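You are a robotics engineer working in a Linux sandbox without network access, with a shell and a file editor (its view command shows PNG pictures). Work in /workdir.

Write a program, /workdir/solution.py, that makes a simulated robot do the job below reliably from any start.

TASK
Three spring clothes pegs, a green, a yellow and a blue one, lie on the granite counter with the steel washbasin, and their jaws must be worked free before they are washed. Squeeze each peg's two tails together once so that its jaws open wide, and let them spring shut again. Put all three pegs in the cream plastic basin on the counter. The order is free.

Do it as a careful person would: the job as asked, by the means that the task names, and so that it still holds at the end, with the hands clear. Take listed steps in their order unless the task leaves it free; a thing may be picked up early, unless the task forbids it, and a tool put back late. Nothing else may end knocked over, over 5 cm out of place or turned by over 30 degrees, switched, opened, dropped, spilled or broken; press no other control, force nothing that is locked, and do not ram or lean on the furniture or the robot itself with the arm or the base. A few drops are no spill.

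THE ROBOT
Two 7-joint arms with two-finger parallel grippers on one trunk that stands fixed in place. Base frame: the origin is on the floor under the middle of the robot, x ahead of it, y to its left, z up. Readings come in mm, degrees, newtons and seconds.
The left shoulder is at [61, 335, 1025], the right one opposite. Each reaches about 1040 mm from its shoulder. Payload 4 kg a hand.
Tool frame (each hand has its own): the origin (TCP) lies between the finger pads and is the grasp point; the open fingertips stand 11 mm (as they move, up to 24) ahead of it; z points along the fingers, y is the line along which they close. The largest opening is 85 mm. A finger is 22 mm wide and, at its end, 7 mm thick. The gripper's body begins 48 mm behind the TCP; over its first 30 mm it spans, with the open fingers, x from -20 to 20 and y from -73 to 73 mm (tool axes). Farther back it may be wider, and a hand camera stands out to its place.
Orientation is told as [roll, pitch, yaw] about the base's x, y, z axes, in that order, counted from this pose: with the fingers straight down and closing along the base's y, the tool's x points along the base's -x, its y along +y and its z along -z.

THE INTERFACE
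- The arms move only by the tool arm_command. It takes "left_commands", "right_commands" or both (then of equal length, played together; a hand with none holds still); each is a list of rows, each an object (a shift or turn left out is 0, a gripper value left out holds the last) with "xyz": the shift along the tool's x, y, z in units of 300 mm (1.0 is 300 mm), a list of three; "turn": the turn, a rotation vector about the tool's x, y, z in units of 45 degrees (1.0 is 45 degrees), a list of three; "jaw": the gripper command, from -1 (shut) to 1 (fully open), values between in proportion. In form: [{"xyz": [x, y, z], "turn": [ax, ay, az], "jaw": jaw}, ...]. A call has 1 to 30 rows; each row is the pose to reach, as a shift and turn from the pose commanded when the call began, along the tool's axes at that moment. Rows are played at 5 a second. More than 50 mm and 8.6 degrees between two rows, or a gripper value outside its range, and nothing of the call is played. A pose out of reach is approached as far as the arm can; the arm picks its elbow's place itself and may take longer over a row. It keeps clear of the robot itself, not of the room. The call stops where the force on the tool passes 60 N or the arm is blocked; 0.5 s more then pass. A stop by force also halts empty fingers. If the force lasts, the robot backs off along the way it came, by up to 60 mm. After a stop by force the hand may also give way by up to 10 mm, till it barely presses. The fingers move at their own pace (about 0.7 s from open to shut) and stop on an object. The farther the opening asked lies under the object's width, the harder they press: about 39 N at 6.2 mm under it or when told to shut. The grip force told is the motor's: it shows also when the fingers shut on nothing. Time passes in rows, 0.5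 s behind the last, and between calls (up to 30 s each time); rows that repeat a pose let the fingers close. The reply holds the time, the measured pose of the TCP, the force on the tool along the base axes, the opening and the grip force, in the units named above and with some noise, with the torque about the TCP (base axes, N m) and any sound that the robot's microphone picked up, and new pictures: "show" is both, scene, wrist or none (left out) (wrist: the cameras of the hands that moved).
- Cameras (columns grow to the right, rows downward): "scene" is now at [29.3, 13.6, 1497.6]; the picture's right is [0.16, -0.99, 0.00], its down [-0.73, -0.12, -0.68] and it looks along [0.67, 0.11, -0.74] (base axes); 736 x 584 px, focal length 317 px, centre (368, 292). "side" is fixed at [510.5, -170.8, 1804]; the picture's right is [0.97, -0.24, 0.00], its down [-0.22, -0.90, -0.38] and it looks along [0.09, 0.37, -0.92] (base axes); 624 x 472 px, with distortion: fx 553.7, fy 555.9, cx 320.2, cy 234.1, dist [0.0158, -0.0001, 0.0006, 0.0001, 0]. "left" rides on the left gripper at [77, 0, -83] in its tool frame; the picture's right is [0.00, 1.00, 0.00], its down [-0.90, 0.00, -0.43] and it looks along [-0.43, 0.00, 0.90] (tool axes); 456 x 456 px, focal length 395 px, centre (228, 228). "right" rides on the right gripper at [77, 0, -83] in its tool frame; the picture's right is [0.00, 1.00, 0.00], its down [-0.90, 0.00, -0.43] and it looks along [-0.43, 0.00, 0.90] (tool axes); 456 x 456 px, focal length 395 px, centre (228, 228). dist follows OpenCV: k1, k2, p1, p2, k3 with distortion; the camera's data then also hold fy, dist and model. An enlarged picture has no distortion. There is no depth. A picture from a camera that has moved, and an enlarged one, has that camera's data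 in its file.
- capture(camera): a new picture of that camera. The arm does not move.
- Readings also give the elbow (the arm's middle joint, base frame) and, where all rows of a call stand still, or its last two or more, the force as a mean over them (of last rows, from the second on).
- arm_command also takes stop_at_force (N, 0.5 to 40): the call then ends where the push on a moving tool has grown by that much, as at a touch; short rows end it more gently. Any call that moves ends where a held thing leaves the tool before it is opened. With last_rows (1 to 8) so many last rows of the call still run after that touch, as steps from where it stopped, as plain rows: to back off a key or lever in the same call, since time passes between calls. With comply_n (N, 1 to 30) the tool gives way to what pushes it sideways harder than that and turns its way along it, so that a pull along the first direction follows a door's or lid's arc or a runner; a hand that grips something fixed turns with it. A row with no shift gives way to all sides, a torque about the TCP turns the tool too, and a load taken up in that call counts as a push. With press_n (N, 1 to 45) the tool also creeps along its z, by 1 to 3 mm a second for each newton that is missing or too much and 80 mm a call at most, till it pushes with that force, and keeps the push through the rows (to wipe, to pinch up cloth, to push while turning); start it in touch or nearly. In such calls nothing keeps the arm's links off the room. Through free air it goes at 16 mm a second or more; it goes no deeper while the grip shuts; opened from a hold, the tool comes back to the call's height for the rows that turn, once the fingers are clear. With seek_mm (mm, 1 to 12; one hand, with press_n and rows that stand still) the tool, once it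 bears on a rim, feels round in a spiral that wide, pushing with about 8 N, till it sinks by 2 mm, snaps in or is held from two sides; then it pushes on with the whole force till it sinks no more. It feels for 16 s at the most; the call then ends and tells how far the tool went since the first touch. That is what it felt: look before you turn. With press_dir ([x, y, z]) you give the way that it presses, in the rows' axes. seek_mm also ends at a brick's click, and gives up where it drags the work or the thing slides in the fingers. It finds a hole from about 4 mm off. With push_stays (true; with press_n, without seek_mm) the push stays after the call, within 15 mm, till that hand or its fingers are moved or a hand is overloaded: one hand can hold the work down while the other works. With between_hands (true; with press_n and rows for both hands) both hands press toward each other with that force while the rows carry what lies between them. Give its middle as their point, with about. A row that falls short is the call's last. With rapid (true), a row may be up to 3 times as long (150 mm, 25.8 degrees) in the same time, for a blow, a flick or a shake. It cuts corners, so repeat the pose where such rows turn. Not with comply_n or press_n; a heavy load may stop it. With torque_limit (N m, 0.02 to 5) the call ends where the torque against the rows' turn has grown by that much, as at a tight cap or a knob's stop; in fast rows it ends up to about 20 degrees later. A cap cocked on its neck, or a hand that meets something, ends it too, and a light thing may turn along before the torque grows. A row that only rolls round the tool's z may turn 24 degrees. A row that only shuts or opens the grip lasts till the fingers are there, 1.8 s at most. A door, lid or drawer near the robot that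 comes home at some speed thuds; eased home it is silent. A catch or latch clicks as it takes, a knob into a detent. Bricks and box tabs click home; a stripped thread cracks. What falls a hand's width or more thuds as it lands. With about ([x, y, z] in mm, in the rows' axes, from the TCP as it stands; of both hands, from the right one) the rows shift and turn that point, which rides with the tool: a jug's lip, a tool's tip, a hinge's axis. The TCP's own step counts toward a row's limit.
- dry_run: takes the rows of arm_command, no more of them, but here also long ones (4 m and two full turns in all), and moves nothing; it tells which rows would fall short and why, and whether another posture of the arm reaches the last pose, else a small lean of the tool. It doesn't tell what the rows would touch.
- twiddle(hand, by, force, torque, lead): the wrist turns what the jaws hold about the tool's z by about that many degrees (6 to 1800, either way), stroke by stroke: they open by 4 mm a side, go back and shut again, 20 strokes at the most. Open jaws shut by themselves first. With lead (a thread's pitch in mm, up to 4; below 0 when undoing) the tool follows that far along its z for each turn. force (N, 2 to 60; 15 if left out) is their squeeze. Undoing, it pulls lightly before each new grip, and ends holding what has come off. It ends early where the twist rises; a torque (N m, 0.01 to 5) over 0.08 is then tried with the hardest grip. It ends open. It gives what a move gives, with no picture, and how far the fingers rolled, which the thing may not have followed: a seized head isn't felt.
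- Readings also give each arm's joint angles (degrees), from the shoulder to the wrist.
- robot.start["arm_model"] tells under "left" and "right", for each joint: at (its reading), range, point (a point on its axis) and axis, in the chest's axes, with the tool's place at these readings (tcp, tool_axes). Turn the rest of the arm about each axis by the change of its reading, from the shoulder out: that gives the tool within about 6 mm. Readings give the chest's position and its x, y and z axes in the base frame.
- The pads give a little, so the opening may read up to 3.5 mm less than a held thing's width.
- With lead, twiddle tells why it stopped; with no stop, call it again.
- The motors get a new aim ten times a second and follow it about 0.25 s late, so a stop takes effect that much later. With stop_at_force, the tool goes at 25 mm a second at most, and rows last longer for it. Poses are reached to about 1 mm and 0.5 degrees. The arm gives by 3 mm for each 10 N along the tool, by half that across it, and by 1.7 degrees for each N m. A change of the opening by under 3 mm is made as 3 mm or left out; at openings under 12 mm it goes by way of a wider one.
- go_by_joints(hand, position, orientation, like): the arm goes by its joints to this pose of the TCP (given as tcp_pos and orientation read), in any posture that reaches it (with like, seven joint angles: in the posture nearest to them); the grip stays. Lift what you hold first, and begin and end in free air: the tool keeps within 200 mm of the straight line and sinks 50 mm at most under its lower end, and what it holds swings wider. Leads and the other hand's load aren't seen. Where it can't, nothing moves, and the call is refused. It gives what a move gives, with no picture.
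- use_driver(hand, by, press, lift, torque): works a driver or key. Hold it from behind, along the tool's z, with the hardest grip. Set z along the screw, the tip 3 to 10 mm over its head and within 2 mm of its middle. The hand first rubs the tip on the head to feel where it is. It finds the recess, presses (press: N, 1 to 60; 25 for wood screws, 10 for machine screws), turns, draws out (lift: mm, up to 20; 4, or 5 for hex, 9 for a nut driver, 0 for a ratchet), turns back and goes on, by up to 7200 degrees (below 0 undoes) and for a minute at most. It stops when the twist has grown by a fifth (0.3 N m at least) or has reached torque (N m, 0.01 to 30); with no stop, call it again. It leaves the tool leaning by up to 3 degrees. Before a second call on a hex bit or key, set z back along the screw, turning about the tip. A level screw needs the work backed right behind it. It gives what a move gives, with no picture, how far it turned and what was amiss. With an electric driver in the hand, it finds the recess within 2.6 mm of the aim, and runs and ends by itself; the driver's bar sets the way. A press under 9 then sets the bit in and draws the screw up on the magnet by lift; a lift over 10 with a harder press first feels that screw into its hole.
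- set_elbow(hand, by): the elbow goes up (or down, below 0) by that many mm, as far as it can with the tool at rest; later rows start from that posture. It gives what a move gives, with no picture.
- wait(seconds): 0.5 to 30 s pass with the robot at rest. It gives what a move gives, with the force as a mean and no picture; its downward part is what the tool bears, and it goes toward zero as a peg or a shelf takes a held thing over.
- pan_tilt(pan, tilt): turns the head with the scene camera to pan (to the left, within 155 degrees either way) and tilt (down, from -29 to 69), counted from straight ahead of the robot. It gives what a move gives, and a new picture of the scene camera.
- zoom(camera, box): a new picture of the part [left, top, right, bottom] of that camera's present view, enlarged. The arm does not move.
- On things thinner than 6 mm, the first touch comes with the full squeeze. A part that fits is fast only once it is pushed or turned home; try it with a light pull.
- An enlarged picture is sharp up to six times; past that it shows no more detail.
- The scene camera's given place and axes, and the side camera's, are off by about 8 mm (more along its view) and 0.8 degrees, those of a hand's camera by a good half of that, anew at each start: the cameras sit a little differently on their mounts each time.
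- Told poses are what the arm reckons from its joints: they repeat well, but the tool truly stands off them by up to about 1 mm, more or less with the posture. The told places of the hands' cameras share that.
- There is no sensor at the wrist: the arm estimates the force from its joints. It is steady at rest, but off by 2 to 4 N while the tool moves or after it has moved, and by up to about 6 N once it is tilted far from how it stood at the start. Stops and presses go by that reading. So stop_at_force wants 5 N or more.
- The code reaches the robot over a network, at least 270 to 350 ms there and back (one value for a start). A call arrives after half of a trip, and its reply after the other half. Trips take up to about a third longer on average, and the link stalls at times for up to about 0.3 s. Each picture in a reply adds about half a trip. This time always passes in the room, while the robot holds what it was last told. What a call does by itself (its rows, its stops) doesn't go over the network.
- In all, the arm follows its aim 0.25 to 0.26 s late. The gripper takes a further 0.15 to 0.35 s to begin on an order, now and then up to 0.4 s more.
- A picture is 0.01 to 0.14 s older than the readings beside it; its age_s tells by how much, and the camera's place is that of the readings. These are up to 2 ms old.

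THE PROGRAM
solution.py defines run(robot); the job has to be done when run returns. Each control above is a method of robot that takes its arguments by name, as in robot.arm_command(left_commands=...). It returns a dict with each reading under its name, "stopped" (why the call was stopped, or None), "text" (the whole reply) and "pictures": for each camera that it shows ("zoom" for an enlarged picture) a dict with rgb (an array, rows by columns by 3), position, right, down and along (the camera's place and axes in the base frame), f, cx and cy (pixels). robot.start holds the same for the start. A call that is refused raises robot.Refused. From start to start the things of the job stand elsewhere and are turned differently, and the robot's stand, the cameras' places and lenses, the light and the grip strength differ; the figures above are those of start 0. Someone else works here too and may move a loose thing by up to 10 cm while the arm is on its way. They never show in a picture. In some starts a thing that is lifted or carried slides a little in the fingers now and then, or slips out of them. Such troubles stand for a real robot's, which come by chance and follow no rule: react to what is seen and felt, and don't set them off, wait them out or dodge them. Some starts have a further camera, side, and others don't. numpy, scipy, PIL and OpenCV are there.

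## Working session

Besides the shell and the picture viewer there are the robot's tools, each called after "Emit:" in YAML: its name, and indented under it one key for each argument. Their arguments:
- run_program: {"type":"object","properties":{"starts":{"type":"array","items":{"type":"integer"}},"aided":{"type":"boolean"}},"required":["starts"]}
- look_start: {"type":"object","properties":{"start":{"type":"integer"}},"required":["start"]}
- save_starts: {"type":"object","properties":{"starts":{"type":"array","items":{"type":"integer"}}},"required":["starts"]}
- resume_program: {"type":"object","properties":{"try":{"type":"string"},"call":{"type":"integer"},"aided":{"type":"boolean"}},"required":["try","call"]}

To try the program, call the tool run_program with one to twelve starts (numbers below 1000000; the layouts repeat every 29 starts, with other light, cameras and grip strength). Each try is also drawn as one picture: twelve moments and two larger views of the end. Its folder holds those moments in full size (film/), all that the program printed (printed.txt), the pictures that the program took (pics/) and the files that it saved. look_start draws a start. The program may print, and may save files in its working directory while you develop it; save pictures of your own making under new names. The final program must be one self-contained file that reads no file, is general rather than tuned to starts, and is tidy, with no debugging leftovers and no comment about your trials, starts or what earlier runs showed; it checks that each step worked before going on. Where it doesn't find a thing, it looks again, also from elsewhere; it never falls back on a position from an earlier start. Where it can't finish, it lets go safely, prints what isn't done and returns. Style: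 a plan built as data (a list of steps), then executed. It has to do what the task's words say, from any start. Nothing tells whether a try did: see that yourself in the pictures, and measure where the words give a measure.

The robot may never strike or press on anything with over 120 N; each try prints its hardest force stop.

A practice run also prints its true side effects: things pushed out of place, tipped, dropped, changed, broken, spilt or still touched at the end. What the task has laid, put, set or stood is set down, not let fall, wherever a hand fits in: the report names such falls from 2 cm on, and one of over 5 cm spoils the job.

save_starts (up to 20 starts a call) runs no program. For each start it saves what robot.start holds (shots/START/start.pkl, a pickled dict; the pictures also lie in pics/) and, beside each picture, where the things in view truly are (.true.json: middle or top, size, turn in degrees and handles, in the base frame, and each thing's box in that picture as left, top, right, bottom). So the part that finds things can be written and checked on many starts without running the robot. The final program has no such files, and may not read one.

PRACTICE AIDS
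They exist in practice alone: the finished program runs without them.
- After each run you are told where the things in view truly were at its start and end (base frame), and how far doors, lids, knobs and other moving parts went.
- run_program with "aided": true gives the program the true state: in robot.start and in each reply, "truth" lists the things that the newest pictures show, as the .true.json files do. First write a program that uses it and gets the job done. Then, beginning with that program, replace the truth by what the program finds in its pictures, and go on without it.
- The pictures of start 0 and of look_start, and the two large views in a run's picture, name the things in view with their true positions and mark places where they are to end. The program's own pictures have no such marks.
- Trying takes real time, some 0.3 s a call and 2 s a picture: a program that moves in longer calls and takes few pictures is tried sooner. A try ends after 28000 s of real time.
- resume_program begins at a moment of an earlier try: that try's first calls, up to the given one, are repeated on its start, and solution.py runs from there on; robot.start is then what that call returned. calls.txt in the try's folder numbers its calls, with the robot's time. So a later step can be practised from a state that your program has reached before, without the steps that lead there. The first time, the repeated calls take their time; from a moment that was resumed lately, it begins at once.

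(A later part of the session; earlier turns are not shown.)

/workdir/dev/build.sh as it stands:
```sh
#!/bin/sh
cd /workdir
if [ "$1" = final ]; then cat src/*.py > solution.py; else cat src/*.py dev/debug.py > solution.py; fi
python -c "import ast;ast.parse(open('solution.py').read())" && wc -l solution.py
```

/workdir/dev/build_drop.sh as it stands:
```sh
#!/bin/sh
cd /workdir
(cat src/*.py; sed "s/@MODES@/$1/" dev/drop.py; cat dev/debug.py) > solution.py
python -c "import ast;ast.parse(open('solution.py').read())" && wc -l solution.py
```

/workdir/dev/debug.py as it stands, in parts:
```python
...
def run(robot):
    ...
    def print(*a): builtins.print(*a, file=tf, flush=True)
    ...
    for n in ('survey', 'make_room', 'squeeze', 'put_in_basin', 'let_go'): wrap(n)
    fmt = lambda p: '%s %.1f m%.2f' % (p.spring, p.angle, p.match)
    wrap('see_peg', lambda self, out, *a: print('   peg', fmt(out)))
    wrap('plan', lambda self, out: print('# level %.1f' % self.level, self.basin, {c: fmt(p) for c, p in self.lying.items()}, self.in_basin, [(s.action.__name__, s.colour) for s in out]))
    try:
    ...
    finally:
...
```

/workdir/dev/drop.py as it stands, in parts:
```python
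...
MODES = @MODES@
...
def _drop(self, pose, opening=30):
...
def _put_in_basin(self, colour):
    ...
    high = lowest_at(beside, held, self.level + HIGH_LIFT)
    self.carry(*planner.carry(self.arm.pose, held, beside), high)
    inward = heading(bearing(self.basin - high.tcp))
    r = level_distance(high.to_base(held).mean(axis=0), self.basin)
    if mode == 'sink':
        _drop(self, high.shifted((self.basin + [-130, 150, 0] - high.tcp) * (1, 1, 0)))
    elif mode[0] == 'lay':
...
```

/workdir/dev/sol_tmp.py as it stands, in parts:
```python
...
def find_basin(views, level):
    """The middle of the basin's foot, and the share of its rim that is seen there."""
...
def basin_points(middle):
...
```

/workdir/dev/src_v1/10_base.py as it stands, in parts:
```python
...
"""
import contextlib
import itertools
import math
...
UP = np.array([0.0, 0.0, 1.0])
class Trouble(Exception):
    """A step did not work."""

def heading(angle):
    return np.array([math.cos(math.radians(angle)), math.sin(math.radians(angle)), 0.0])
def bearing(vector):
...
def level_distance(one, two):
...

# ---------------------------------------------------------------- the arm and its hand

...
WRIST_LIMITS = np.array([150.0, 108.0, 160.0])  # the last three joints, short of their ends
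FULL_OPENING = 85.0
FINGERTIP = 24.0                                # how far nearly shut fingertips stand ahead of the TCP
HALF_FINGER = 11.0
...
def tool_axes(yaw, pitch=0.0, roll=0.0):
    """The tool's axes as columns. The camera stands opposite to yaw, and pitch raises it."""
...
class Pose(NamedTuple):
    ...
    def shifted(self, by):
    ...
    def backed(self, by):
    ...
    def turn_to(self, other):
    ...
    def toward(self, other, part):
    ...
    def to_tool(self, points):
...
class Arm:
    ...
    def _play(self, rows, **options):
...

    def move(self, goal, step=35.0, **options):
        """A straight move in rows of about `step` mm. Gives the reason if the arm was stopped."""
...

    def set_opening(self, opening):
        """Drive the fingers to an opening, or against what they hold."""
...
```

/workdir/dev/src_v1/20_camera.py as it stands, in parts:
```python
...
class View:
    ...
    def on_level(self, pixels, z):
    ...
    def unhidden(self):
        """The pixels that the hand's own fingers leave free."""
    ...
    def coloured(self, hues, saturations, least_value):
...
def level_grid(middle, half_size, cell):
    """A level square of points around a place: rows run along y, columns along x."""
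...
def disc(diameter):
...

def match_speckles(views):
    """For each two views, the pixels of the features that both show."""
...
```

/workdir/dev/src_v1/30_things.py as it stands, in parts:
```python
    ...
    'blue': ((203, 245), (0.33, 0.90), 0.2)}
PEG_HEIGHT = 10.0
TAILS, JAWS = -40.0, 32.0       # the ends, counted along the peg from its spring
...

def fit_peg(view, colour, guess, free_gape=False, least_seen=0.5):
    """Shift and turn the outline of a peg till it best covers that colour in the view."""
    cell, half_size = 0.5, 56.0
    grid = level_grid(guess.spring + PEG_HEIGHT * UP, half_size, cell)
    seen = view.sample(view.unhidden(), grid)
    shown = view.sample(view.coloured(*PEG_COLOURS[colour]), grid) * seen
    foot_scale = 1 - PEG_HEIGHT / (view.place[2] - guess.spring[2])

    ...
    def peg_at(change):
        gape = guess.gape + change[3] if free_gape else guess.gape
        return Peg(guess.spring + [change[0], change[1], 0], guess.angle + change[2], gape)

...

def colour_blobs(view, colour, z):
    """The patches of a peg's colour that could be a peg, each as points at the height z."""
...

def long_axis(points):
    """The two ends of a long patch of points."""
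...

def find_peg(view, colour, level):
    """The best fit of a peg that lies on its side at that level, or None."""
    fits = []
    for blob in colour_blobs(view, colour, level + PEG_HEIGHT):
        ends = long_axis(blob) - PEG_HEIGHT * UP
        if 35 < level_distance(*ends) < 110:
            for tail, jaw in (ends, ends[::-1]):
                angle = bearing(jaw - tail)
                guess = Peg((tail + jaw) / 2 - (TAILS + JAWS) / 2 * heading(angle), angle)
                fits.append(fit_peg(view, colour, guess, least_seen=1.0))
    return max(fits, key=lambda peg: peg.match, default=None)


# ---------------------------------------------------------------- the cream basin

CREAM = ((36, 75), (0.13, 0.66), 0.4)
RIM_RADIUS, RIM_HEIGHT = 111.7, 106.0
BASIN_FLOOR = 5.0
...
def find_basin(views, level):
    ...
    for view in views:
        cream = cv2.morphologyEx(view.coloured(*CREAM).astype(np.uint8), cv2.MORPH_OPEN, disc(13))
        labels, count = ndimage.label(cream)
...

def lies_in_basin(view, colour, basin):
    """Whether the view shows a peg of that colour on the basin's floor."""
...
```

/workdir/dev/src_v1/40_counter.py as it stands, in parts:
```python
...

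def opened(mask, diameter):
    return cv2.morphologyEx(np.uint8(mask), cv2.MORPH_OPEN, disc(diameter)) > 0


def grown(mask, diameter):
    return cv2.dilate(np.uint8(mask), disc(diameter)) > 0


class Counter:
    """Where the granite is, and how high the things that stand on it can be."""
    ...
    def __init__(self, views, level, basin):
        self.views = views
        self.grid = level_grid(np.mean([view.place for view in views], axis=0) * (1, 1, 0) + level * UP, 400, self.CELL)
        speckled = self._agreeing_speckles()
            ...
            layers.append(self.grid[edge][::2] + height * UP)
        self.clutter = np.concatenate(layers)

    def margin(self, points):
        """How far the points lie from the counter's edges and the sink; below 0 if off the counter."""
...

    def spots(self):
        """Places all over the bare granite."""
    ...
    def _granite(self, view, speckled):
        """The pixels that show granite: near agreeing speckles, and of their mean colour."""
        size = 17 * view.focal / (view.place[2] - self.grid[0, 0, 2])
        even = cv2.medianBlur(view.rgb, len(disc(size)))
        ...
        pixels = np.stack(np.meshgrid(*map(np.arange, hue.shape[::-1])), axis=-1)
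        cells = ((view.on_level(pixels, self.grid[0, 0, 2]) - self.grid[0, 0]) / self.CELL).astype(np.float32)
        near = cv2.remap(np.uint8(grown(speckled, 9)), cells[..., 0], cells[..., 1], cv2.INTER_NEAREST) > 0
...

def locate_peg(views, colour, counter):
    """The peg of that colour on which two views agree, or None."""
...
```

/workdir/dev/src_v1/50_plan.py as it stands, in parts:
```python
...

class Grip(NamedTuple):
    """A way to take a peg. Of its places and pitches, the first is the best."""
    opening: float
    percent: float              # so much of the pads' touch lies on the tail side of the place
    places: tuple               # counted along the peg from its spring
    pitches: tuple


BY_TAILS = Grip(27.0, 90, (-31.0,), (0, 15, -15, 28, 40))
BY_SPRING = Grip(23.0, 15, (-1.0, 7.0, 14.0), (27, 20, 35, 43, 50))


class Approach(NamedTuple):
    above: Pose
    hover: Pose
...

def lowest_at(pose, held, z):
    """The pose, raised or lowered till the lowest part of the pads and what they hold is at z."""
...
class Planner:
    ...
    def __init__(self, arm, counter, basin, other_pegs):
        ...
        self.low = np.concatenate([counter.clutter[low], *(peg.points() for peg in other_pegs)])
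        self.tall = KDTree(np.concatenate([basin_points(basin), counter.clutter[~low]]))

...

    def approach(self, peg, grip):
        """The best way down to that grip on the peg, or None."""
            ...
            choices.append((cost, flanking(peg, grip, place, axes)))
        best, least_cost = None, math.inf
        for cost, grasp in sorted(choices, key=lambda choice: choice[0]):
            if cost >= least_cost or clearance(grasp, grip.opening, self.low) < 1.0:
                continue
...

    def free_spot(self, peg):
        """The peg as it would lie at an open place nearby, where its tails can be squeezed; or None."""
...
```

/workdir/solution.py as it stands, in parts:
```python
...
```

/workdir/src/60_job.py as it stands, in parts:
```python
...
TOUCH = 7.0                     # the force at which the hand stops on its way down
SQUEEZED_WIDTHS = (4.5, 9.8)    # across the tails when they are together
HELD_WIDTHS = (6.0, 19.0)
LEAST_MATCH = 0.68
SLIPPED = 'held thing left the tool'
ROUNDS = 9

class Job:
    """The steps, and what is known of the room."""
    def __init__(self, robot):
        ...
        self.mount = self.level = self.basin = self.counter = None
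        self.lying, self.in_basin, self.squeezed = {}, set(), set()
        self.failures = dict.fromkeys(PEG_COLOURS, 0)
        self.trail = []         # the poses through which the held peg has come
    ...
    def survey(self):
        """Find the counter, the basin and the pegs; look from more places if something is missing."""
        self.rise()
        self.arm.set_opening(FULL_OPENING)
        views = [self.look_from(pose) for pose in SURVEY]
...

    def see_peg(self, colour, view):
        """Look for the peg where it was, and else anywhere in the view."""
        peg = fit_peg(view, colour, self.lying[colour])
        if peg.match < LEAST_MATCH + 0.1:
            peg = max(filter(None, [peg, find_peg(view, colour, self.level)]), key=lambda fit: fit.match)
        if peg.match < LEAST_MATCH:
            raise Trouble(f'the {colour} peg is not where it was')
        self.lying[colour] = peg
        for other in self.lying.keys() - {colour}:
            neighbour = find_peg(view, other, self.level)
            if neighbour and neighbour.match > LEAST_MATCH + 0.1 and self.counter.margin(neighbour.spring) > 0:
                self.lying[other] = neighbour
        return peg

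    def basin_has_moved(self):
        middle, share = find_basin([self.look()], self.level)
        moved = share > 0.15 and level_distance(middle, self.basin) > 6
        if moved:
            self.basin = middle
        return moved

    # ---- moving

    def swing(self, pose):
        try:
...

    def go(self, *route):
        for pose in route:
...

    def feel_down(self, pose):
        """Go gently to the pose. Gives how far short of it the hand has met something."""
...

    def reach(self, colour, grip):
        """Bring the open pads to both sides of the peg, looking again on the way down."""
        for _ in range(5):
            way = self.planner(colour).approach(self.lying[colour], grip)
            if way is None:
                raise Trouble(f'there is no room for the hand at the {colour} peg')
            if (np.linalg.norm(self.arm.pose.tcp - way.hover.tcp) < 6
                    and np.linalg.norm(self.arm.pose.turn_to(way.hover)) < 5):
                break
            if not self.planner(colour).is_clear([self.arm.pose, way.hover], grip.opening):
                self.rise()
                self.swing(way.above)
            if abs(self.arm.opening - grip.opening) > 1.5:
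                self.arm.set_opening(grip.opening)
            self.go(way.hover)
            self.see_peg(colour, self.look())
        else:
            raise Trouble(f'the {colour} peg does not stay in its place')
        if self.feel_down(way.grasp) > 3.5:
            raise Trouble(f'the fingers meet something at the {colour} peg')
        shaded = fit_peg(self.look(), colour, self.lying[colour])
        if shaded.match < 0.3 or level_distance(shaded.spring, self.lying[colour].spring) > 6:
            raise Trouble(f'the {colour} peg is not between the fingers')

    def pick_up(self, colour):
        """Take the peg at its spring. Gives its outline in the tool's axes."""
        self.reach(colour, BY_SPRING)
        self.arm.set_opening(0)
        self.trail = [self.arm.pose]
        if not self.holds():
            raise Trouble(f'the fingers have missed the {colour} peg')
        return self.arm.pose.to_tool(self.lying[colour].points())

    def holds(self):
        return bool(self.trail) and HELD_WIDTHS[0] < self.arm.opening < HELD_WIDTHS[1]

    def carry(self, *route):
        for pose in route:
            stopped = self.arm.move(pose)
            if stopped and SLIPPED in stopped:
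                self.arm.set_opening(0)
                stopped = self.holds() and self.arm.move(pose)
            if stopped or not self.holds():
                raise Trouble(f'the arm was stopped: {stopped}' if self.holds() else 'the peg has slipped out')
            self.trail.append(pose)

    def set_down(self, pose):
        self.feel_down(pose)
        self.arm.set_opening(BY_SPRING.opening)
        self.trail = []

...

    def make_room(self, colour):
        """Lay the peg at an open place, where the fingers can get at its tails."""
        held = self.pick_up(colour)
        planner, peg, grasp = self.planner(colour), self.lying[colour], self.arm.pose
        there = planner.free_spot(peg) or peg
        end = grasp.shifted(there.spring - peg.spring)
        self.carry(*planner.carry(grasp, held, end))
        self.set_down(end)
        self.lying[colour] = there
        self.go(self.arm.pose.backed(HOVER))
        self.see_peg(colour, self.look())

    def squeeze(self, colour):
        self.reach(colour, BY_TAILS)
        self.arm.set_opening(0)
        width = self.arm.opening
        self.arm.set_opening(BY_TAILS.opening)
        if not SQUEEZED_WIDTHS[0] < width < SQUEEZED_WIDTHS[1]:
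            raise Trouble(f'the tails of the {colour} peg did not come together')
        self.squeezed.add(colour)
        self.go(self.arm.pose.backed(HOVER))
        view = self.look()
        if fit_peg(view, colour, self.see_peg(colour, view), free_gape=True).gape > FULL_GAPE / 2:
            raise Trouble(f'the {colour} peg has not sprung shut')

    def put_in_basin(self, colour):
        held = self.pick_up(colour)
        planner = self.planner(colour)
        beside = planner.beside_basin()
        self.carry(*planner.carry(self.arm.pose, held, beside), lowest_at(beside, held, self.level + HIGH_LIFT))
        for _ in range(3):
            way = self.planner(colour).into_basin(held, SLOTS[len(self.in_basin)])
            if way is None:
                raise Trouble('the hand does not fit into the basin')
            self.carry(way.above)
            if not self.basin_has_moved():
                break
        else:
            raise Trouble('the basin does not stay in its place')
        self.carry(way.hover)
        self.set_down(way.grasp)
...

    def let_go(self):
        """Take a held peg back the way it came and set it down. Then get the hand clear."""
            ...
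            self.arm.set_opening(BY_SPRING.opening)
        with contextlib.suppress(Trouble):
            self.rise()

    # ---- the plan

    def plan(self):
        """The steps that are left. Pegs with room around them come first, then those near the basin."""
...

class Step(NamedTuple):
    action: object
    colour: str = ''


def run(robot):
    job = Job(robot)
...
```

```bash
cd /workdir && python - <<'EOF'
def sub(p, old, new, cnt=1):
    s=open(p).read(); assert s.count(old)>=1, (p, old); open(p,'w').write(s.replace(old,new))
def between(p, a, b, new):
    s=open(p).read(); i=s.index(a); j=s.index(b,i) if b else len(s); open(p,'w').write(s[:i]+new+s[j:])

# ---- base: routes in one call
p='src/10_base.py'
between(p,'    def move(self, goal','    def set_opening','''    def move(self, *route, step=35.0, **options):
        """Straight moves through the poses, in rows of about `step` mm. Gives the reason of a stop."""
        poses = []
        for start, end in itertools.pairwise([self.pose, *route]):
            count = max(np.linalg.norm(end.tcp - start.tcp) / step, np.linalg.norm(start.turn_to(end)) / 7.5, 1)
            count = min(math.ceil(count), MOST_ROWS // len(route) - 3)
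            poses += [start.toward(end, part / count) for part in (0.4, *range(1, count), count - 0.4, count)]
        return self._play([{'xyz': list(self.pose.to_tool(pose.tcp) / 300), 'turn': list(self.pose.turn_to(pose) / 45)}
                           for pose in [*poses, route[-1]]], **options)

''')
sub(p,"FULL_OPENING = 85.0\n","MOST_ROWS = 30\nFULL_OPENING = 85.0\n")

# ---- things
p='src/30_things.py'
between(p,'PEG_HEIGHT = 10.0','def fit_peg','''PEG_HEIGHT, HEIGHT_ON_BACK = 10.0, 13.0
TAILS, JAWS = -40.0, 32.0       # the ends, counted along the peg from its spring
PEG_HALF = np.array([(TAILS, 6.1), (TAILS, 9.0), (0, 7.1), (JAWS, 4.1), (JAWS, 0.8), (0, 1.3)])
HALF_OF_BACK = np.array([(-36, 0), (-36, 5), (36, 5), (36, 0)], float)
FULL_GAPE = 17.0


class Peg(NamedTuple):
    spring: np.ndarray          # the point under the spring, on what the peg lies on
    angle: float                # the bearing from the tails to the jaws
    on_back: bool = False       # then it looks like a plain bar, whose middle stands for the spring
    gape: float = 0.0           # how far the jaws are open
    match: float = 0.0          # how well the outline fits the picture, 0 to 1

    @property
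    def height(self):
        return HEIGHT_ON_BACK if self.on_back else PEG_HEIGHT

    def point(self, along):
        return self.spring + along * heading(self.angle)

    def halves(self):
        outline = HALF_OF_BACK if self.on_back else PEG_HALF
        for side in (1, -1):
            angle = self.angle + side * self.gape / 2
            yield self.spring + outline @ np.stack([heading(angle), side * heading(angle + 90)])

    def points(self):
        """Points along the upper and lower edges, for keeping things clear of the peg."""
        edges = np.concatenate([np.linspace(half, np.roll(half, 1, axis=0), 12) for half in self.halves()], axis=1)
        return np.concatenate([edges, edges + self.height * UP]).reshape(-1, 3)


''')
sub(p,"grid = level_grid(guess.spring + PEG_HEIGHT * UP, half_size, cell)","grid = level_grid(guess.spring + guess.height * UP, half_size, cell)")
sub(p,"foot_scale = 1 - PEG_HEIGHT / (","foot_scale = 1 - guess.height / (")
sub(p,"return Peg(guess.spring + [change[0], change[1], 0], guess.angle + change[2], gape)","return Peg(guess.spring + [change[0], change[1], 0], guess.angle + change[2], guess.on_back, gape)")
between(p,'def colour_blobs','def long_axis','''def colour_blobs(view, shades, z):
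    """The patches of these shades that could be a peg, each as points at the height z."""
    shown = opened(view.coloured(*shades) & view.unhidden(), np.ones((2, 2), np.uint8))
    scale = view.focal / (view.place[2] - z)
    labels, count = ndimage.label(grown(shown, disc(6 * scale)))
    for label in range(1, count + 1):
        rows, columns = np.nonzero((labels == label) & shown)
        if 120 < len(rows) / scale ** 2 < 2500:
            yield view.on_level(np.stack([columns, rows], axis=1), z)


'''.replace("opened(view.coloured(*shades) & view.unhidden(), np.ones((2, 2), np.uint8))","cv2.morphologyEx(np.uint8(view.coloured(*shades) & view.unhidden()), cv2.MORPH_OPEN, np.ones((2, 2))) > 0").replace("grown(shown, disc(6 * scale))","grown(shown, 6 * scale)"))
between(p,'def find_peg','# ------','''def find_peg(view, colour, level):
    """The best fit of a peg that lies at that level, or None."""
    guesses = []
    for blob in colour_blobs(view, PEG_COLOURS[colour], level + PEG_HEIGHT):
        ends = long_axis(blob) - PEG_HEIGHT * UP
        if 35 < level_distance(*ends) < 110:
            middle, angle = ends.mean(axis=0), bearing(ends[1] - ends[0])
            guesses += [Peg(middle - (TAILS + JAWS) / 2 * heading(way), way) for way in (angle, angle + 180)]
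            guesses.append(Peg(middle, angle, on_back=True))
    fits = [fit_peg(view, colour, guess, least_seen=1.0) for guess in guesses]
    return max(fits, key=lambda peg: peg.match, default=None)


''')
between(p,'def lies_in_basin',None,'''def sight_radius(view, points, basin):
    """How far from the basin's middle the lines of sight to the points pass the height of its rim."""
    rise = np.minimum((basin[2] + RIM_HEIGHT - points[..., 2:]) / (view.place[2] - points[..., 2:]), 1)
    return level_distance(points + rise * (view.place - points), basin)


def behind_rim(view, peg, basin):
    return np.mean(sight_radius(view, peg.points(), basin) < RIM_RADIUS + 2) > 0.15


def lies_in_basin(view, colour, basin):
    """Whether the view shows a peg of that colour on the basin's floor."""
    blobs = colour_blobs(view, COLOURS_IN_BASIN[colour], basin[2] + BASIN_FLOOR + PEG_HEIGHT)
    return any(level_distance(middle, basin) < BASIN_WALL[1, 0] and sight_radius(view, middle, basin) < BASIN_WALL[3, 0]
               for middle in (blob.mean(axis=0) for blob in blobs))
''')
sub(p,"RIM_RADIUS, RIM_HEIGHT = 111.7","COLOURS_IN_BASIN = PEG_COLOURS | {'yellow': ((39, 66), (0.63, 1.01), 0.4)}     # shadows on cream are dull yellow\nRIM_RADIUS, RIM_HEIGHT = 111.7")
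sub(p,"cv2.morphologyEx(view.coloured(*CREAM).astype(np.uint8), cv2.MORPH_OPEN, disc(13))","opened(view.coloured(*CREAM), 13)")

# ---- counter
p='src/40_counter.py'
mv='''def opened(mask, diameter):
    return cv2.morphologyEx(np.uint8(mask), cv2.MORPH_OPEN, disc(diameter)) > 0


def grown(mask, diameter):
    return cv2.dilate(np.uint8(mask), disc(diameter)) > 0


'''
sub(p,mv,''); sub('src/20_camera.py','def match_speckles',mv+'def match_speckles')
sub(p,"        self.clutter = np.concatenate(layers)\n","        self.clutter = np.concatenate(layers)\n        self.sink_wall = self.grid[sink & ~ndimage.binary_erosion(sink)][::2] - 10 * UP\n")
sub(p,"        self.views = views\n","        self.views, self.level = views, level\n")
sub(p,"view.place[2] - self.grid[0, 0, 2]","view.place[2] - self.level"); sub(p,"view.on_level(pixels, self.grid[0, 0, 2])","view.on_level(pixels, self.level)")
between(p,'def locate_peg',None,'''def agreed_peg(views, colour, level):
    """The peg of that colour on which two views agree at that level, or None."""
    fits = [peg for view in views if (peg := find_peg(view, colour, level)) and peg.match > 0.6]
    agreed = [one for one, two in itertools.permutations(fits, 2) if level_distance(one.spring, two.spring) < 6]
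    return max(agreed, key=lambda peg: peg.match, default=None)


def depth_in_sink(views, colour, counter):
    """How deep in the sink the lines of sight to that colour meet, or None."""
    top = counter.level + PEG_HEIGHT
    depths = np.arange(20.0, 200.0)
    lines = [view.place + (blob.mean(axis=0) - view.place) * (1 + depths[:, None] / (view.place[2] - top))
             for view in views for blob in colour_blobs(view, PEG_COLOURS[colour], top)]
    meetings = []
    for one, two in itertools.combinations(lines, 2):
        gaps = level_distance(one, two)
        nearest = gaps.argmin()
        if gaps[nearest] < 4 and gaps[0] > 15 and counter.is_over_sink(one[nearest]):
            meetings.append(depths[nearest])
    return np.median(meetings) if meetings else None


def locate_peg(views, colour, counter):
    """The peg of that colour on the counter or else in the sink, or None."""
    peg = agreed_peg(views, colour, counter.level)
    if peg and counter.margin(peg.spring) > -15:
        return peg
    depth = depth_in_sink(views, colour, counter)
    return depth and agreed_peg(views, colour, counter.level - depth)
''')
sub(p,"    def spots(self):",'''    def is_over_sink(self, point):
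        return level_distance(point, self.sink_wall.mean(axis=0)) < level_distance(self.sink_wall, self.sink_wall.mean(axis=0)).mean()

    def spots(self):''')
EOF
grep -n "grid\[0, 0" src/*.py
```

```text
src/30_things.py:53:            corners = np.round((outline[:, :2] - grid[0, 0, :2]) / cell * 16).astype(np.int32)
src/40_counter.py:46:        cells = (np.atleast_2d(points) - self.grid[0, 0])[:, 1::-1] / self.CELL
src/40_counter.py:78:        cells = ((view.on_level(pixels, self.level) - self.grid[0, 0]) / self.CELL).astype(np.float32)
```

```bash
cd /workdir && diff -r dev/src_v1 src | grep -c . ; diff -rq dev/src_v1 src; sed -n '/^class Counter/,/def _in_any_view/p' src/40_counter.py; sed -n '/^def agreed_peg/,$p' src/40_counter.py; wc -l solution.py
```

```text
239
Files dev/src_v1/10_base.py and src/10_base.py differ
Files dev/src_v1/20_camera.py and src/20_camera.py differ
Files dev/src_v1/30_things.py and src/30_things.py differ
Files dev/src_v1/40_counter.py and src/40_counter.py differ
Files dev/src_v1/60_job.py and src/60_job.py differ
class Counter:
    """Where the granite is, and how high the things that stand on it can be."""
    CELL = 2.0

    def __init__(self, views, level, basin):
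        self.views, self.level = views, level
        self.grid = level_grid(np.mean([view.place for view in views], axis=0) * (1, 1, 0) + level * UP, 400, self.CELL)
        speckled = self._agreeing_speckles()
        granite = [self._granite(view, speckled) for view in views]
        dark = [opened(view.value < 0.25, 15) & view.unhidden() for view in views]
        clear = [bare | hollow | self._pegs(view) for view, bare, hollow in zip(views, granite, dark)]
        self.granite = largest_patch(opened(self._in_any_view(granite), 5))
        outline = convex(self.granite)
        sink = convex(largest_patch(opened(self._in_any_view(dark) & outline & ~self.granite, 15)))
        top = outline & ~sink
        self.margins = self.CELL * (ndimage.distance_transform_edt(top) - ndimage.distance_transform_edt(~top))
        up_to_wall = convex(outline | ndimage.shift(outline, (50, 0), order=0)) & ~sink
        standing = ndimage.binary_erosion(up_to_wall, iterations=4) & (level_distance(self.grid, basin) > RIM_RADIUS)
        standing = opened(standing & ~self._in_any_view(clear), 7)
        layers = []
        for height in range(8, 200, 8):
            edge = standing & ~ndimage.binary_erosion(standing)
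            standing = opened(standing & ~self._in_any_view(clear, height + 4), 11)
            layers.append(self.grid[edge][::2] + height * UP)
        self.clutter = np.concatenate(layers)
        self.sink_wall = self.grid[sink & ~ndimage.binary_erosion(sink)][::2] - 10 * UP

    def margin(self, points):
        """How far the points lie from the counter's edges and the sink; below 0 if off the counter."""
        cells = (np.atleast_2d(points) - self.grid[0, 0])[:, 1::-1] / self.CELL
        return ndimage.map_coordinates(self.margins, cells.T, order=1, mode='nearest')

    def is_over_sink(self, point):
        return level_distance(point, self.sink_wall.mean(axis=0)) < level_distance(self.sink_wall, self.sink_wall.mean(axis=0)).mean()

    def spots(self):
        """Places all over the bare granite."""
        return self.grid[::6, ::6][self.granite[::6, ::6]]

    def _in_any_view(self, masks, height=0.0):
def agreed_peg(views, colour, level):
    """The peg of that colour on which two views agree at that level, or None."""
    fits = [peg for view in views if (peg := find_peg(view, colour, level)) and peg.match > 0.6]
    agreed = [one for one, two in itertools.permutations(fits, 2) if level_distance(one.spring, two.spring) < 6]
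    return max(agreed, key=lambda peg: peg.match, default=None)


def depth_in_sink(views, colour, counter):
    """How deep in the sink the lines of sight to that colour meet, or None."""
    top = counter.level + PEG_HEIGHT
    depths = np.arange(20.0, 200.0)
    lines = [view.place + (blob.mean(axis=0) - view.place) * (1 + depths[:, None] / (view.place[2] - top))
             for view in views for blob in colour_blobs(view, PEG_COLOURS[colour], top)]
    meetings = []
    for one, two in itertools.combinations(lines, 2):
        gaps = level_distance(one, two)
        nearest = gaps.argmin()
        if gaps[nearest] < 4 and gaps[0] > 15 and counter.is_over_sink(one[nearest]):
            meetings.append(depths[nearest])
    return np.median(meetings) if meetings else None


def locate_peg(views, colour, counter):
    """The peg of that colour on the counter or else in the sink, or None."""
    peg = agreed_peg(views, colour, counter.level)
    if peg and counter.margin(peg.spring) > -15:
        return peg
    depth = depth_in_sink(views, colour, counter)
    return depth and agreed_peg(views, colour, counter.level - depth)
2 solution.py
```

```bash
cd /workdir && cat > dev/ed.py <<'EOF'
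def sub(p, old, new):
    s=open(p).read(); assert s.count(old)>=1, (p, old); open(p,'w').write(s.replace(old,new))
def between(p, a, b, new):
    s=open(p).read(); i=s.index(a); j=s.index(b,i) if b else len(s); open(p,'w').write(s[:i]+new+s[j:])
EOF
python - <<'EOF'
import sys; sys.path.insert(0,'dev')
from ed import *
p='src/40_counter.py'
between(p,'    def margin(self','    def spots','''    def margin(self, points):
        """How far the points lie from the counter's edges and the sink; below 0 if off the counter."""
        return self._look_up(self.margins, points)

    def bears(self, point):
        """Whether a thing can lie at that point: on the counter, or down in the sink."""
        return self.margin(point) > -15 if point[2] >= self.level else self._look_up(self.sink, point)

''')
sub(p,"    def _in_any_view(self",'''    def _look_up(self, image, points):
        cells = np.round((points - self.grid[0, 0]) / self.CELL).clip(0, len(image) - 1).astype(int)
        return image[cells[..., 1], cells[..., 0]]

    def _in_any_view(self''')
sub(p,"        sink = convex(largest","        self.sink = convex(largest"); sub(p,"& ~sink\n","& ~self.sink\n")
sub(p,"self.grid[sink & ~ndimage.binary_erosion(sink)][::2] - 10 * UP","self.grid[self.sink & ~ndimage.binary_erosion(self.sink)][::2] - 10 * UP")
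sub(p,"def agreed_peg(views, colour, level):","def agreed_peg(views, colour, counter, level):")
sub(p,"and peg.match > 0.6]","and peg.match > 0.6 and counter.bears(peg.spring)]")
sub(p,"counter.is_over_sink(one[nearest])","counter.bears(one[nearest])")
between(p,"    peg = agreed_peg(views, colour, counter.level)",None,'''    peg = agreed_peg(views, colour, counter, counter.level)
    if peg is None and (depth := depth_in_sink(views, colour, counter)):
        peg = agreed_peg(views, colour, counter, counter.level - depth)
    return peg
''')

p='src/50_plan.py'
between(p,'class Grip','class Approach','''class Grip(NamedTuple):
    """A way to take hold of a peg. Of its places and pitches, the first is the best."""
    opening: float
    pitches: tuple
    places: tuple = ()          # counted along the peg from its spring
    percent: float = 50         # so much of the pads' touch lies on the tail side of the place


BY_TAILS = Grip(27.0, (0, 15, -15, 28, 40), (-31.0,), 90)
BY_SPRING = Grip(23.0, (27, 20, 35, 43, 50), (-1.0, 7.0, 14.0), 15)
FROM_ABOVE = Grip(0.0, (0, 20, 35, 45, 55))


''')
sub(p,"def lowest_at(",'''def over_spring(peg, axes):
    """The pose in which the lowest part of the shut fingertips stands just over the peg's spring."""
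    pad = PAD @ axes.T
    lowest = pad[pad[:, 2] < pad[:, 2].min() + 0.5].mean(axis=0)
    return Pose(peg.spring + (peg.height + 3) * UP - lowest, axes)


def lowest_at(''')
sub(p,"np.concatenate([basin_points(basin), counter.clutter[~low]])","np.concatenate([basin_points(basin), counter.clutter[~low], counter.sink_wall])")
between(p,'    def approach(self','        best, least_cost = None','''    def grasps(self, peg, grip):
        """The poses that give this grip, each with a cost for how awkward it is."""
        def awkward(yaw):
            return 1 - heading(yaw) @ heading(bearing(self.arm.shoulder - self.basin))

        if grip is FROM_ABOVE:
            for yaw, pitch in itertools.product(range(0, 360, 20), grip.pitches):
                yield 2 * grip.pitches.index(pitch) + awkward(yaw), over_spring(peg, tool_axes(yaw, pitch))
            return
        for flip, pitch, roll, place in itertools.product((180, 0), grip.pitches, (0, 7, -7), grip.places):
            cost = 2 * grip.pitches.index(pitch) + 3 * grip.places.index(place) + 0.8 * abs(roll)
            cost += awkward(peg.angle + flip) if grip is BY_SPRING else 2.5 * (not flip)
            yield cost, flanking(peg, grip, place, tool_axes(peg.angle + flip, pitch, roll))

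    def approach(self, peg, grip):
        """The best way down to that grip on the peg, or None."""
''')
sub(p,"in sorted(choices, key=lambda choice: choice[0]):\n            if cost >= least_cost","in sorted(self.grasps(peg, grip), key=lambda choice: choice[0]):\n            if cost >= least_cost")
between(p,'    def free_spot','    def carry','''    def slide(self, peg, pose):
        """The shift by which the hand at this pose can slide the peg to an open place, or None."""
        ways = np.linspace(peg.spring, self.counter.spots(), 16)
        spaces = np.array([self.counter.margin(ways), KDTree(self.low).query(ways)[0] - 20,
                           level_distance(ways, self.basin) - RIM_RADIUS - 60])
        narrowing = np.maximum(np.minimum(spaces[:, 0], 20) - spaces.min(axis=1), 0).sum(axis=0)
        shifts = ways[-1] - peg.spring
        merit = np.minimum(spaces[:, -1].min(axis=0), 50) - 0.08 * np.linalg.norm(shifts, axis=1) - 3 * narrowing
        for shift in shifts[np.argsort(-merit)[:25]]:
            there = peg._replace(spring=peg.spring + shift)
            if self.room([pose, pose.shifted(shift)], 0) > 2 and self.approach(there, BY_TAILS):
                return shift
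        return None

''')

p='src/60_job.py'
sub(p,"SQUEEZED_WIDTHS = (4.5, 9.8)    #","SQUEEZED_WIDTHS = (4.5, 9.5)    #")
sub(p,"        self.lying, self.in_basin, self.squeezed = {}, set(), set()\n","        self.lying, self.in_basin, self.squeezed, self.hemmed_in = {}, set(), set(), set()\n")
between(p,'    def see_peg','    def basin_has_moved','''    def see_peg(self, colour, view):
        """Look for the peg where it was, and else anywhere in the view. Note its neighbours too."""
        if behind_rim(view, self.lying[colour], self.basin):
            return
        peg = fit_peg(view, colour, self.lying[colour])
        if peg.match < GOOD_MATCH:
            peg = max(filter(None, [peg, find_peg(view, colour, peg.spring[2])]), key=lambda fit: fit.match)
        if peg.match < LEAST_MATCH:
            raise Trouble(f'the {colour} peg is not where it was')
        self.lying[colour] = peg
        for other in self.lying.keys() - {colour}:
            neighbour = find_peg(view, other, self.lying[other].spring[2])
            if neighbour and neighbour.match > GOOD_MATCH and self.counter.bears(neighbour.spring):
                self.lying[other] = neighbour

    def check_flanked(self, colour):
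        """The peg lies between the fingers, as far as can be seen in the hand's shadow."""
        view, peg = self.look(), self.lying[colour]
        if not behind_rim(view, peg, self.basin):
            seen = fit_peg(view, colour, peg)
            if seen.match < 0.3 or level_distance(seen.spring, peg.spring) > 6:
                raise Trouble(f'the {colour} peg is not between the fingers')

''')
sub(p,"LEAST_MATCH = 0.68\n","LEAST_MATCH, GOOD_MATCH = 0.68, 0.78\n")
between(p,'    def reach(self','    def holds','''    def reach(self, colour, grip):
        """Bring the fingers to the peg for that grip, looking again on the way down."""
        for _ in range(5):
            planner = self.planner(colour)
            way = planner.approach(self.lying[colour], grip)
            if way is None:
                raise Cramped(f'there is no room for the hand at the {colour} peg')
            if (np.linalg.norm(self.arm.pose.tcp - way.hover.tcp) < 6
                    and np.linalg.norm(self.arm.pose.turn_to(way.hover)) < 5):
                break
            if not planner.is_clear([self.arm.pose, way.hover], grip.opening):
                self.rise()
                self.swing(way.above)
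            self.open_to(max(grip.opening, BY_SPRING.opening))
            self.go(way.hover)
            self.see_peg(colour, self.look())
        else:
            raise Trouble(f'the {colour} peg does not stay in its place')
        self.open_to(grip.opening)
        in_sink = self.lying[colour].spring[2] < self.level
        if self.feel_down(way.grasp) > (8.0 if in_sink else 3.5):
            raise Cramped(f'the fingers meet something at the {colour} peg')

    def pick_up(self, colour):
        """Take the peg at its spring. Gives its outline in the tool's axes."""
        self.reach(colour, BY_SPRING)
        self.check_flanked(colour)
        self.arm.set_opening(0)
        self.trail = [self.arm.pose]
        if not self.holds():
            raise Trouble(f'the fingers have missed the {colour} peg')
        return self.arm.pose.to_tool(self.lying[colour].points())

''')
sub(p,"    def feel_down(self",'''    def open_to(self, opening):
        if abs(self.arm.opening - opening) > 1.5:
            self.arm.set_opening(opening)

    def feel_down(self''')
between(p,'    def carry(self','    def set_down','''    def carry(self, *route):
        """Move the held peg through the poses, and make sure that it is still held."""
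        self.trail += route[:-1]
        stopped = self.arm.move(*route)
        if stopped and SLIPPED in stopped:
            self.arm.set_opening(0)
        if not self.holds():
            raise Trouble('the peg has slipped out')
        if stopped:
            nearest = min(range(len(route)), key=lambda index: np.linalg.norm(route[index].tcp - self.arm.pose.tcp))
            self.go(*route[nearest:])
        self.trail.append(route[-1])

''')
between(p,'    def make_room','    def let_go','''    def make_room(self, colour):
        """Slide the peg under the fingertips to an open place, where the hand can get at it."""
        self.reach(colour, FROM_ABOVE)
        peg = self.lying[colour]
        shift = self.planner(colour).slide(peg, self.arm.pose)
        if shift is None:
            raise Trouble(f'there is no open place for the {colour} peg')
        if self.feel_down(self.arm.pose.shifted(-10 * UP)) < 1.5:
            raise Trouble(f'the fingertips have missed the {colour} peg')
        self.go(self.arm.pose.shifted(shift), step=12.0)
        self.lying[colour] = peg._replace(spring=peg.spring + shift)
        self.go(self.arm.pose.backed(HOVER))
        self.open_to(BY_SPRING.opening)
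        self.see_peg(colour, self.look())
        self.hemmed_in.discard(colour)

    def squeeze(self, colour):
        self.reach(colour, BY_TAILS)
        self.check_flanked(colour)
        self.arm.set_opening(0)
        width = self.arm.opening
        self.arm.set_opening(BY_TAILS.opening)
        if not SQUEEZED_WIDTHS[0] < width < SQUEEZED_WIDTHS[1]:
            raise Trouble(f'the tails of the {colour} peg did not come together')
        self.squeezed.add(colour)
        self.go(self.arm.pose.backed(HOVER))
        view = self.look()
        self.see_peg(colour, view)
        if fit_peg(view, colour, self.lying[colour], free_gape=True).gape > FULL_GAPE / 2:
            raise Trouble(f'the {colour} peg has not sprung shut')

    def put_in_basin(self, colour):
        held = self.pick_up(colour)
        planner = self.planner(colour)
        beside, way = planner.beside_basin(), self.way_into_basin(held)
        for pose in planner.carry(self.arm.pose, held, beside):
            self.carry(pose)
        self.carry(lowest_at(beside, held, self.level + HIGH_LIFT), way.above)
        for _ in range(3):
            if not self.basin_has_moved():
                break
            way = self.way_into_basin(held)
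            self.carry(way.above)
        else:
            raise Trouble('the basin does not stay in its place')
        self.carry(way.hover)
        self.set_down(way.grasp)
        del self.lying[colour]
        self.go(way.above)
        if not lies_in_basin(self.look(), colour, self.basin):
            raise Trouble(f'the {colour} peg is not to be seen in the basin')
        self.in_basin.add(colour)

''')
sub(p,"    def set_down(self",'''    def way_into_basin(self, held):
        way = self.planner().into_basin(held, SLOTS[len(self.in_basin)])
        if way is None:
            raise Trouble('the hand does not fit into the basin')
        return way

    def set_down(self''')
between(p,'    def go(self','    def open_to','''    def go(self, *route, **options):
        stopped = self.arm.move(*route, **options)
        if stopped:
            raise Trouble(f'the arm was stopped: {stopped}')

''')
between(p,'    def plan(self',None,'''    def is_cramped(self, colour, gone):
        planner = self.planner(colour, *gone)
        grips = [BY_SPRING] if colour in self.squeezed else [BY_TAILS, BY_SPRING]
        return colour in self.hemmed_in or not all(planner.approach(self.lying[colour], grip) for grip in grips)

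    def plan(self):
        """The steps that are left. Pegs with room around them come first, then those near the basin."""
        steps, gone = [], []
        while len(gone) < len(self.lying):
            cramped = {colour: self.is_cramped(colour, gone) for colour in self.lying if colour not in gone}
            colour = min(cramped, key=lambda colour: (
                self.failures[colour] // 2, cramped[colour], level_distance(self.lying[colour].spring, self.basin)))
            if cramped[colour]:
                steps.append(Step('make_room', colour))
            if colour not in self.squeezed:
                steps.append(Step('squeeze', colour))
            steps.append(Step('put_in_basin', colour))
            gone.append(colour)
        return steps

    def execute(self, steps):
        """Do the steps in turn. At the first that fails, let go and give False."""
        for action, colour in steps:
            try:
                getattr(self, action)(*filter(None, [colour]))
            except (Trouble, self.robot.Refused) as trouble:
                print(f'{action}: {trouble}')
                self.failures[colour] += 1
                if isinstance(trouble, Cramped):
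                    self.hemmed_in ^= {colour}
                with contextlib.suppress(Trouble, self.robot.Refused):
                    self.let_go()
                return False
        return True

    def undone(self):
        return ([f'the {colour} peg is not squeezed' for colour in PEG_COLOURS if colour not in self.squeezed]
                + [f'the {colour} peg is not in the basin' for colour in PEG_COLOURS if colour not in self.in_basin])


def run(robot):
    job = Job(robot)
    job.execute([Step('park_right_hand')])
    idle_rounds = 0
    for rounds_left in range(ROUNDS, -1, -1):
        steps = job.plan() if job.execute([Step('survey')]) else []
        idle_rounds += not steps
        if not job.undone() or not rounds_left or idle_rounds > 2:
            break
        job.execute(steps)
    undone = job.undone()
    print('Not done: ' + '; '.join(undone) if undone else 'All three pegs are squeezed and lie in the basin.')
''')
sub(p,"        with contextlib.suppress(Trouble):\n            self.rise()\n","        self.rise()\n")
sub(p,"dict.fromkeys(PEG_COLOURS, 0)","collections.Counter()")
sub(p,"class Job:",'''class Step(NamedTuple):
    action: str                 # a method of Job
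    colour: str = ''


class Job:''')
sub('src/10_base.py',"import contextlib\n","import collections\nimport contextlib\n")
sub('src/10_base.py','def heading(','''class Cramped(Trouble):
    """The hand cannot get at a peg where it lies."""


def heading(''')
p='dev/debug.py'
sub(p,"print('   peg', fmt(out))","print('   peg', fmt(self.lying[a[0]]))")
sub(p,"'%s %.1f m%.2f' % (p.spring, p.angle, p.match)","'%s %.1f m%.2f%s' % (p.spring, p.angle, p.match, ' BACK' * p.on_back)")
sub(p,"(s.action.__name__, s.colour)","tuple(s)")
p='dev/drop.py'
sub(p,"    self.carry(*planner.carry(self.arm.pose, held, beside), high)\n","    for q in planner.carry(self.arm.pose, held, beside): self.carry(q)\n    if mode[0] == 'r': self.carry(high)\n")
sub(p,"    if mode == 'sink':\n        _drop(self, high.shifted((self.basin + [-130, 150, 0] - high.tcp) * (1, 1, 0)))","    if mode[0] == 'sink':\n        self.carry(self.arm.pose.shifted([-30, 110, 0]))\n        _drop(self, self.arm.pose.shifted((self.basin + [*mode[1:], 0] - self.arm.pose.tcp) * (1, 1, 0)))")
EOF
dev/build.sh final
cat > dev/t11.py <<'EOF'
# locate pegs in all logged surveys
import sys; sys.path.insert(0,'dev')
from lg import *
import multiprocessing as mp
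def one(run):
    L,V,level=views(run); out=[run[5:]]
    groups=[]; 
    for i,l in enumerate(L):
        if l[0]==('survey',):
            if not groups or groups[-1][-1]!=i-1 or np.linalg.norm(l[2]-L[0][2])<5: groups.append([])
            groups[-1].append(i)
    for g_ in groups[:int(sys.argv[2])]:
        vs=[V[i] for i in g_[:6]]; t=time.time(); basin,_=find_basin(vs[5:6],level); C=Counter(vs,level,basin)
        out.append(' %3d '%g_[0]+' '.join('%s:%s'%(c[0],'%s %.0f m%.2f%s'%(p.spring.round(),p.angle,p.match,' BACK'*p.on_back) if (p:=locate_peg(vs,c,C)) else '-') for c in PEG_COLOURS)+' in '+''.join(c[0] for c in PEG_COLOURS if any(lies_in_basin(V[i],c,basin) for i in g_))+' %.0fs'%(time.time()-t))
    return '\n'.join(out)
for o in mp.Pool(2).imap(one,sorted(glob.glob(sys.argv[1]))): print(o,flush=True)
EOF
python dev/t11.py 'runs/012*' 6
```

```text
1095 solution.py
012_start10
   0 g:- y:- b:- in  3s
  11 g:- y:- b:- in  3s
  25 g:- y:- b:- in  3s
  39 g:- y:- b:- in  3s
  52 g:- y:- b:- in g 2s
  61 g:- y:- b:- in g 2s
012_start11
   0 g:- y:- b:[521.   6. 860.] -90 m0.84 in  3s
  11 g:- y:- b:[521.   6. 860.] -90 m0.84 in  3s
  25 g:- y:- b:- in  3s
  35 g:- y:- b:- in  3s
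  49 g:- y:- b:- in  3s
  63 g:- y:- b:- in g 3s
012_start12
   0 g:- y:- b:- in  3s
  11 g:- y:- b:- in  3s
  25 g:- y:- b:- in  3s
  36 g:- y:- b:- in  3s
  50 g:- y:- b:- in  3s
  61 g:- y:- b:- in  3s
```

```bash
cd /workdir && sed -i 's/if point\[2\] >= self.level else/if point[2] > self.level - 5 else/' src/40_counter.py && sed -i 's/spring\[2\] < self.level$/spring[2] < self.level - 5/' src/60_job.py && grep -n "in_sink =" src/60_job.py && dev/build.sh final && python dev/t11.py 'runs/012*' 6 && python dev/t11.py 'runs/01[01]*' 2 | cut -c1-150
```

```text
162:        in_sink = self.lying[colour].spring[2] < self.level - 5
1095 solution.py
012_start10
   0 g:[525. 179. 859.] 257 m0.92 y:[610.  28. 859.] 25 m0.89 b:[517.  84. 859.] -82 m0.89 in  3s
  11 g:[525. 179. 859.] 257 m0.92 y:- b:[517.  84. 859.] -82 m0.88 in  3s
  25 g:[525. 179. 859.] 257 m0.92 y:- b:- in  2s
  39 g:[641. 103. 859.] 177 m0.91 y:- b:- in  2s
  52 g:- y:- b:- in g 2s
  61 g:- y:- b:- in g 2s
012_start11
   0 g:[490. 204. 860.] -89 m0.92 y:[587.   1. 860.] 29 m0.92 b:[521.   6. 860.] -90 m0.84 in  3s
  11 g:[490. 205. 860.] -89 m0.92 y:[610.  27. 860.] -162 m0.94 BACK b:[521.   6. 860.] -90 m0.84 in  3s
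  25 g:[490. 205. 860.] -89 m0.92 y:[607.  26. 860.] -146 m0.96 BACK b:[656.  43. 860.] -110 m0.94 BACK in  3s
  35 g:[490. 205. 860.] -89 m0.92 y:[606.  26. 860.] -146 m0.96 BACK b:[656.  43. 860.] -110 m0.93 BACK in  3s
  49 g:[599. -47. 860.] 149 m0.92 y:[606.  26. 860.] -144 m0.96 BACK b:[651.  35. 860.] 33 m0.94 BACK in  3s
  63 g:- y:[606.  26. 860.] -144 m0.96 BACK b:[651.  35. 860.] 33 m0.95 BACK in g 3s
012_start12
   0 g:[553. 258. 860.] 169 m0.91 y:[540. 172. 860.] 308 m0.83 b:[532. -17. 860.] -150 m0.83 in  3s
  11 g:[553. 259. 860.] 169 m0.92 y:[540. 172. 860.] 308 m0.83 b:[655.  47. 860.] 170 m0.93 BACK in  3s
  25 g:[552. 258. 860.] 169 m0.91 y:[689.  -5. 860.] -178 m0.87 b:[655.  47. 860.] 171 m0.93 BACK in  3s
  36 g:[552. 258. 860.] 169 m0.92 y:[688.  -5. 860.] -178 m0.89 b:[655.  47. 860.] 170 m0.92 BACK in  3s
  50 g:- y:[689.  -5. 860.] -178 m0.87 b:[655.  47. 860.] 170 m0.93 BACK in  3s
  61 g:- y:[688.  -5. 860.] -178 m0.89 b:[655.  47. 860.] 170 m0.93 BACK in  3s
010_start13
   0 g:[459. 224. 859.] 24 m0.91 y:[620.  29. 859.] -92 m0.92 b:[483.  82. 859.] 95 m0.86 in  3s
010_start18
   0 g:[557. 117. 859.] -91 m0.91 y:[482.  75. 859.] -170 m0.90 b:[534.  18. 859.] 157 m0.91 in  3s
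010_start4
   0 g:[537. 176. 860.] 56 m0.92 y:[587.  45. 860.] 153 m0.89 b:[585.   4. 860.] 176 m0.86 in  3s
  18 g:- y:[587.  45. 860.] 154 m0.89 b:[631. -25. 860.] -111 m0.89 in g 3s
011_start1
   0 g:[495. 278. 860.] 127 m0.88 y:[598.  -6. 860.] 298 m0.90 b:[522. -23. 860.] 79 m0.79 in  3s
  27 g:- y:- b:- in gyb 3s
011_start2
   0 g:[497. 370. 860.] -69 m0.85 y:[613. 112. 860.] -69 m0.86 b:[505. 176. 860.] 105 m0.89 in  3s
  30 g:- y:- b:- in gyb 3s
011_start3
   0 g:[502. 227. 860.] 106 m0.90 y:[572.  39. 860.] 294 m0.91 b:[520. 124. 860.] 75 m0.87 in  3s
  27 g:- y:- b:- in gyb 3s
011_start5
   0 g:[547. 163. 861.] 311 m0.85 y:[613. -15. 861.] 355 m0.91 b:[503.  48. 861.] 65 m0.85 in  3s
  27 g:- y:- b:- in gyb 2s
011_start6
   0 g:[565. 281. 859.] -179 m0.90 y:[554.  11. 859.] 257 m0.87 b:[496.  30. 859.] -70 m0.88 in  3s
  27 g:- y:- b:- in gyb 3s
011_start7
   0 g:[555. 232. 860.] 344 m0.91 y:[627.  29. 860.] -63 m0.92 b:[578. -25. 860.] 178 m0.87 in  3s
  11 g:[555. 232. 860.] 344 m0.91 y:[615.   3. 860.] 348 m0.92 b:[579. -24. 860.] 177 m0.88 in  3s
011_start8
   0 g:[529. 117. 860.] 92 m0.92 y:[610.  13. 860.] 80 m0.92 b:[537.  31. 860.] 157 m0.87 in  3s
  27 g:- y:- b:- in gyb 2s
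011_start9
   0 g:[569. 274. 860.] 115 m0.86 y:[640.  70. 860.] -128 m0.91 b:[552.  42. 860.] 111 m0.89 in  3s
  27 g:- y:- b:- in gyb 2s
```

```bash
cd /workdir && python - <<'EOF'
import sys; sys.path.insert(0,'dev')
from ed import *
p='src/50_plan.py'
sub(p,"""            return
        for flip, pitch, roll, place in itertools.product((180, 0), grip.pitches, (0, 7, -7), grip.places):
            cost = 2 * grip.pitches.index(pitch) + 3 * grip.places.index(place) + 0.8 * abs(roll)
            cost += awkward(peg.angle + flip) if grip is BY_SPRING else 2.5 * (not flip)
            yield cost, flanking(peg, grip, place, tool_axes(peg.angle + flip, pitch, roll))
""","""        elif grip is BY_SPRING or not peg.on_back:
            for flip, pitch, roll, place in itertools.product((180, 0), grip.pitches, (0, 7, -7), grip.places):
                cost = 2 * grip.pitches.index(pitch) + 3 * grip.places.index(place) + 0.8 * abs(roll)
                cost += awkward(peg.angle + flip) if grip is BY_SPRING else 2.5 * (not flip)
                yield cost, flanking(peg, grip, place, tool_axes(peg.angle + flip, pitch, roll))
""")
sub(p,"there = peg._replace(spring=peg.spring + shift)\n            if","there = Peg(peg.spring + shift, peg.angle)\n            if")
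EOF
cat >> dev/drop.py <<'EOF'
_init = Job.__init__
def _i(self, robot):
    _init(self, robot)
    if 'slide' in MODES:
        MODES.remove('slide'); self.hemmed_in = set(PEG_COLOURS)
Job.__init__ = _i
EOF
dev/build_drop.sh "['slide',('sink',-80,190)]"
```

```text
1203 solution.py
```

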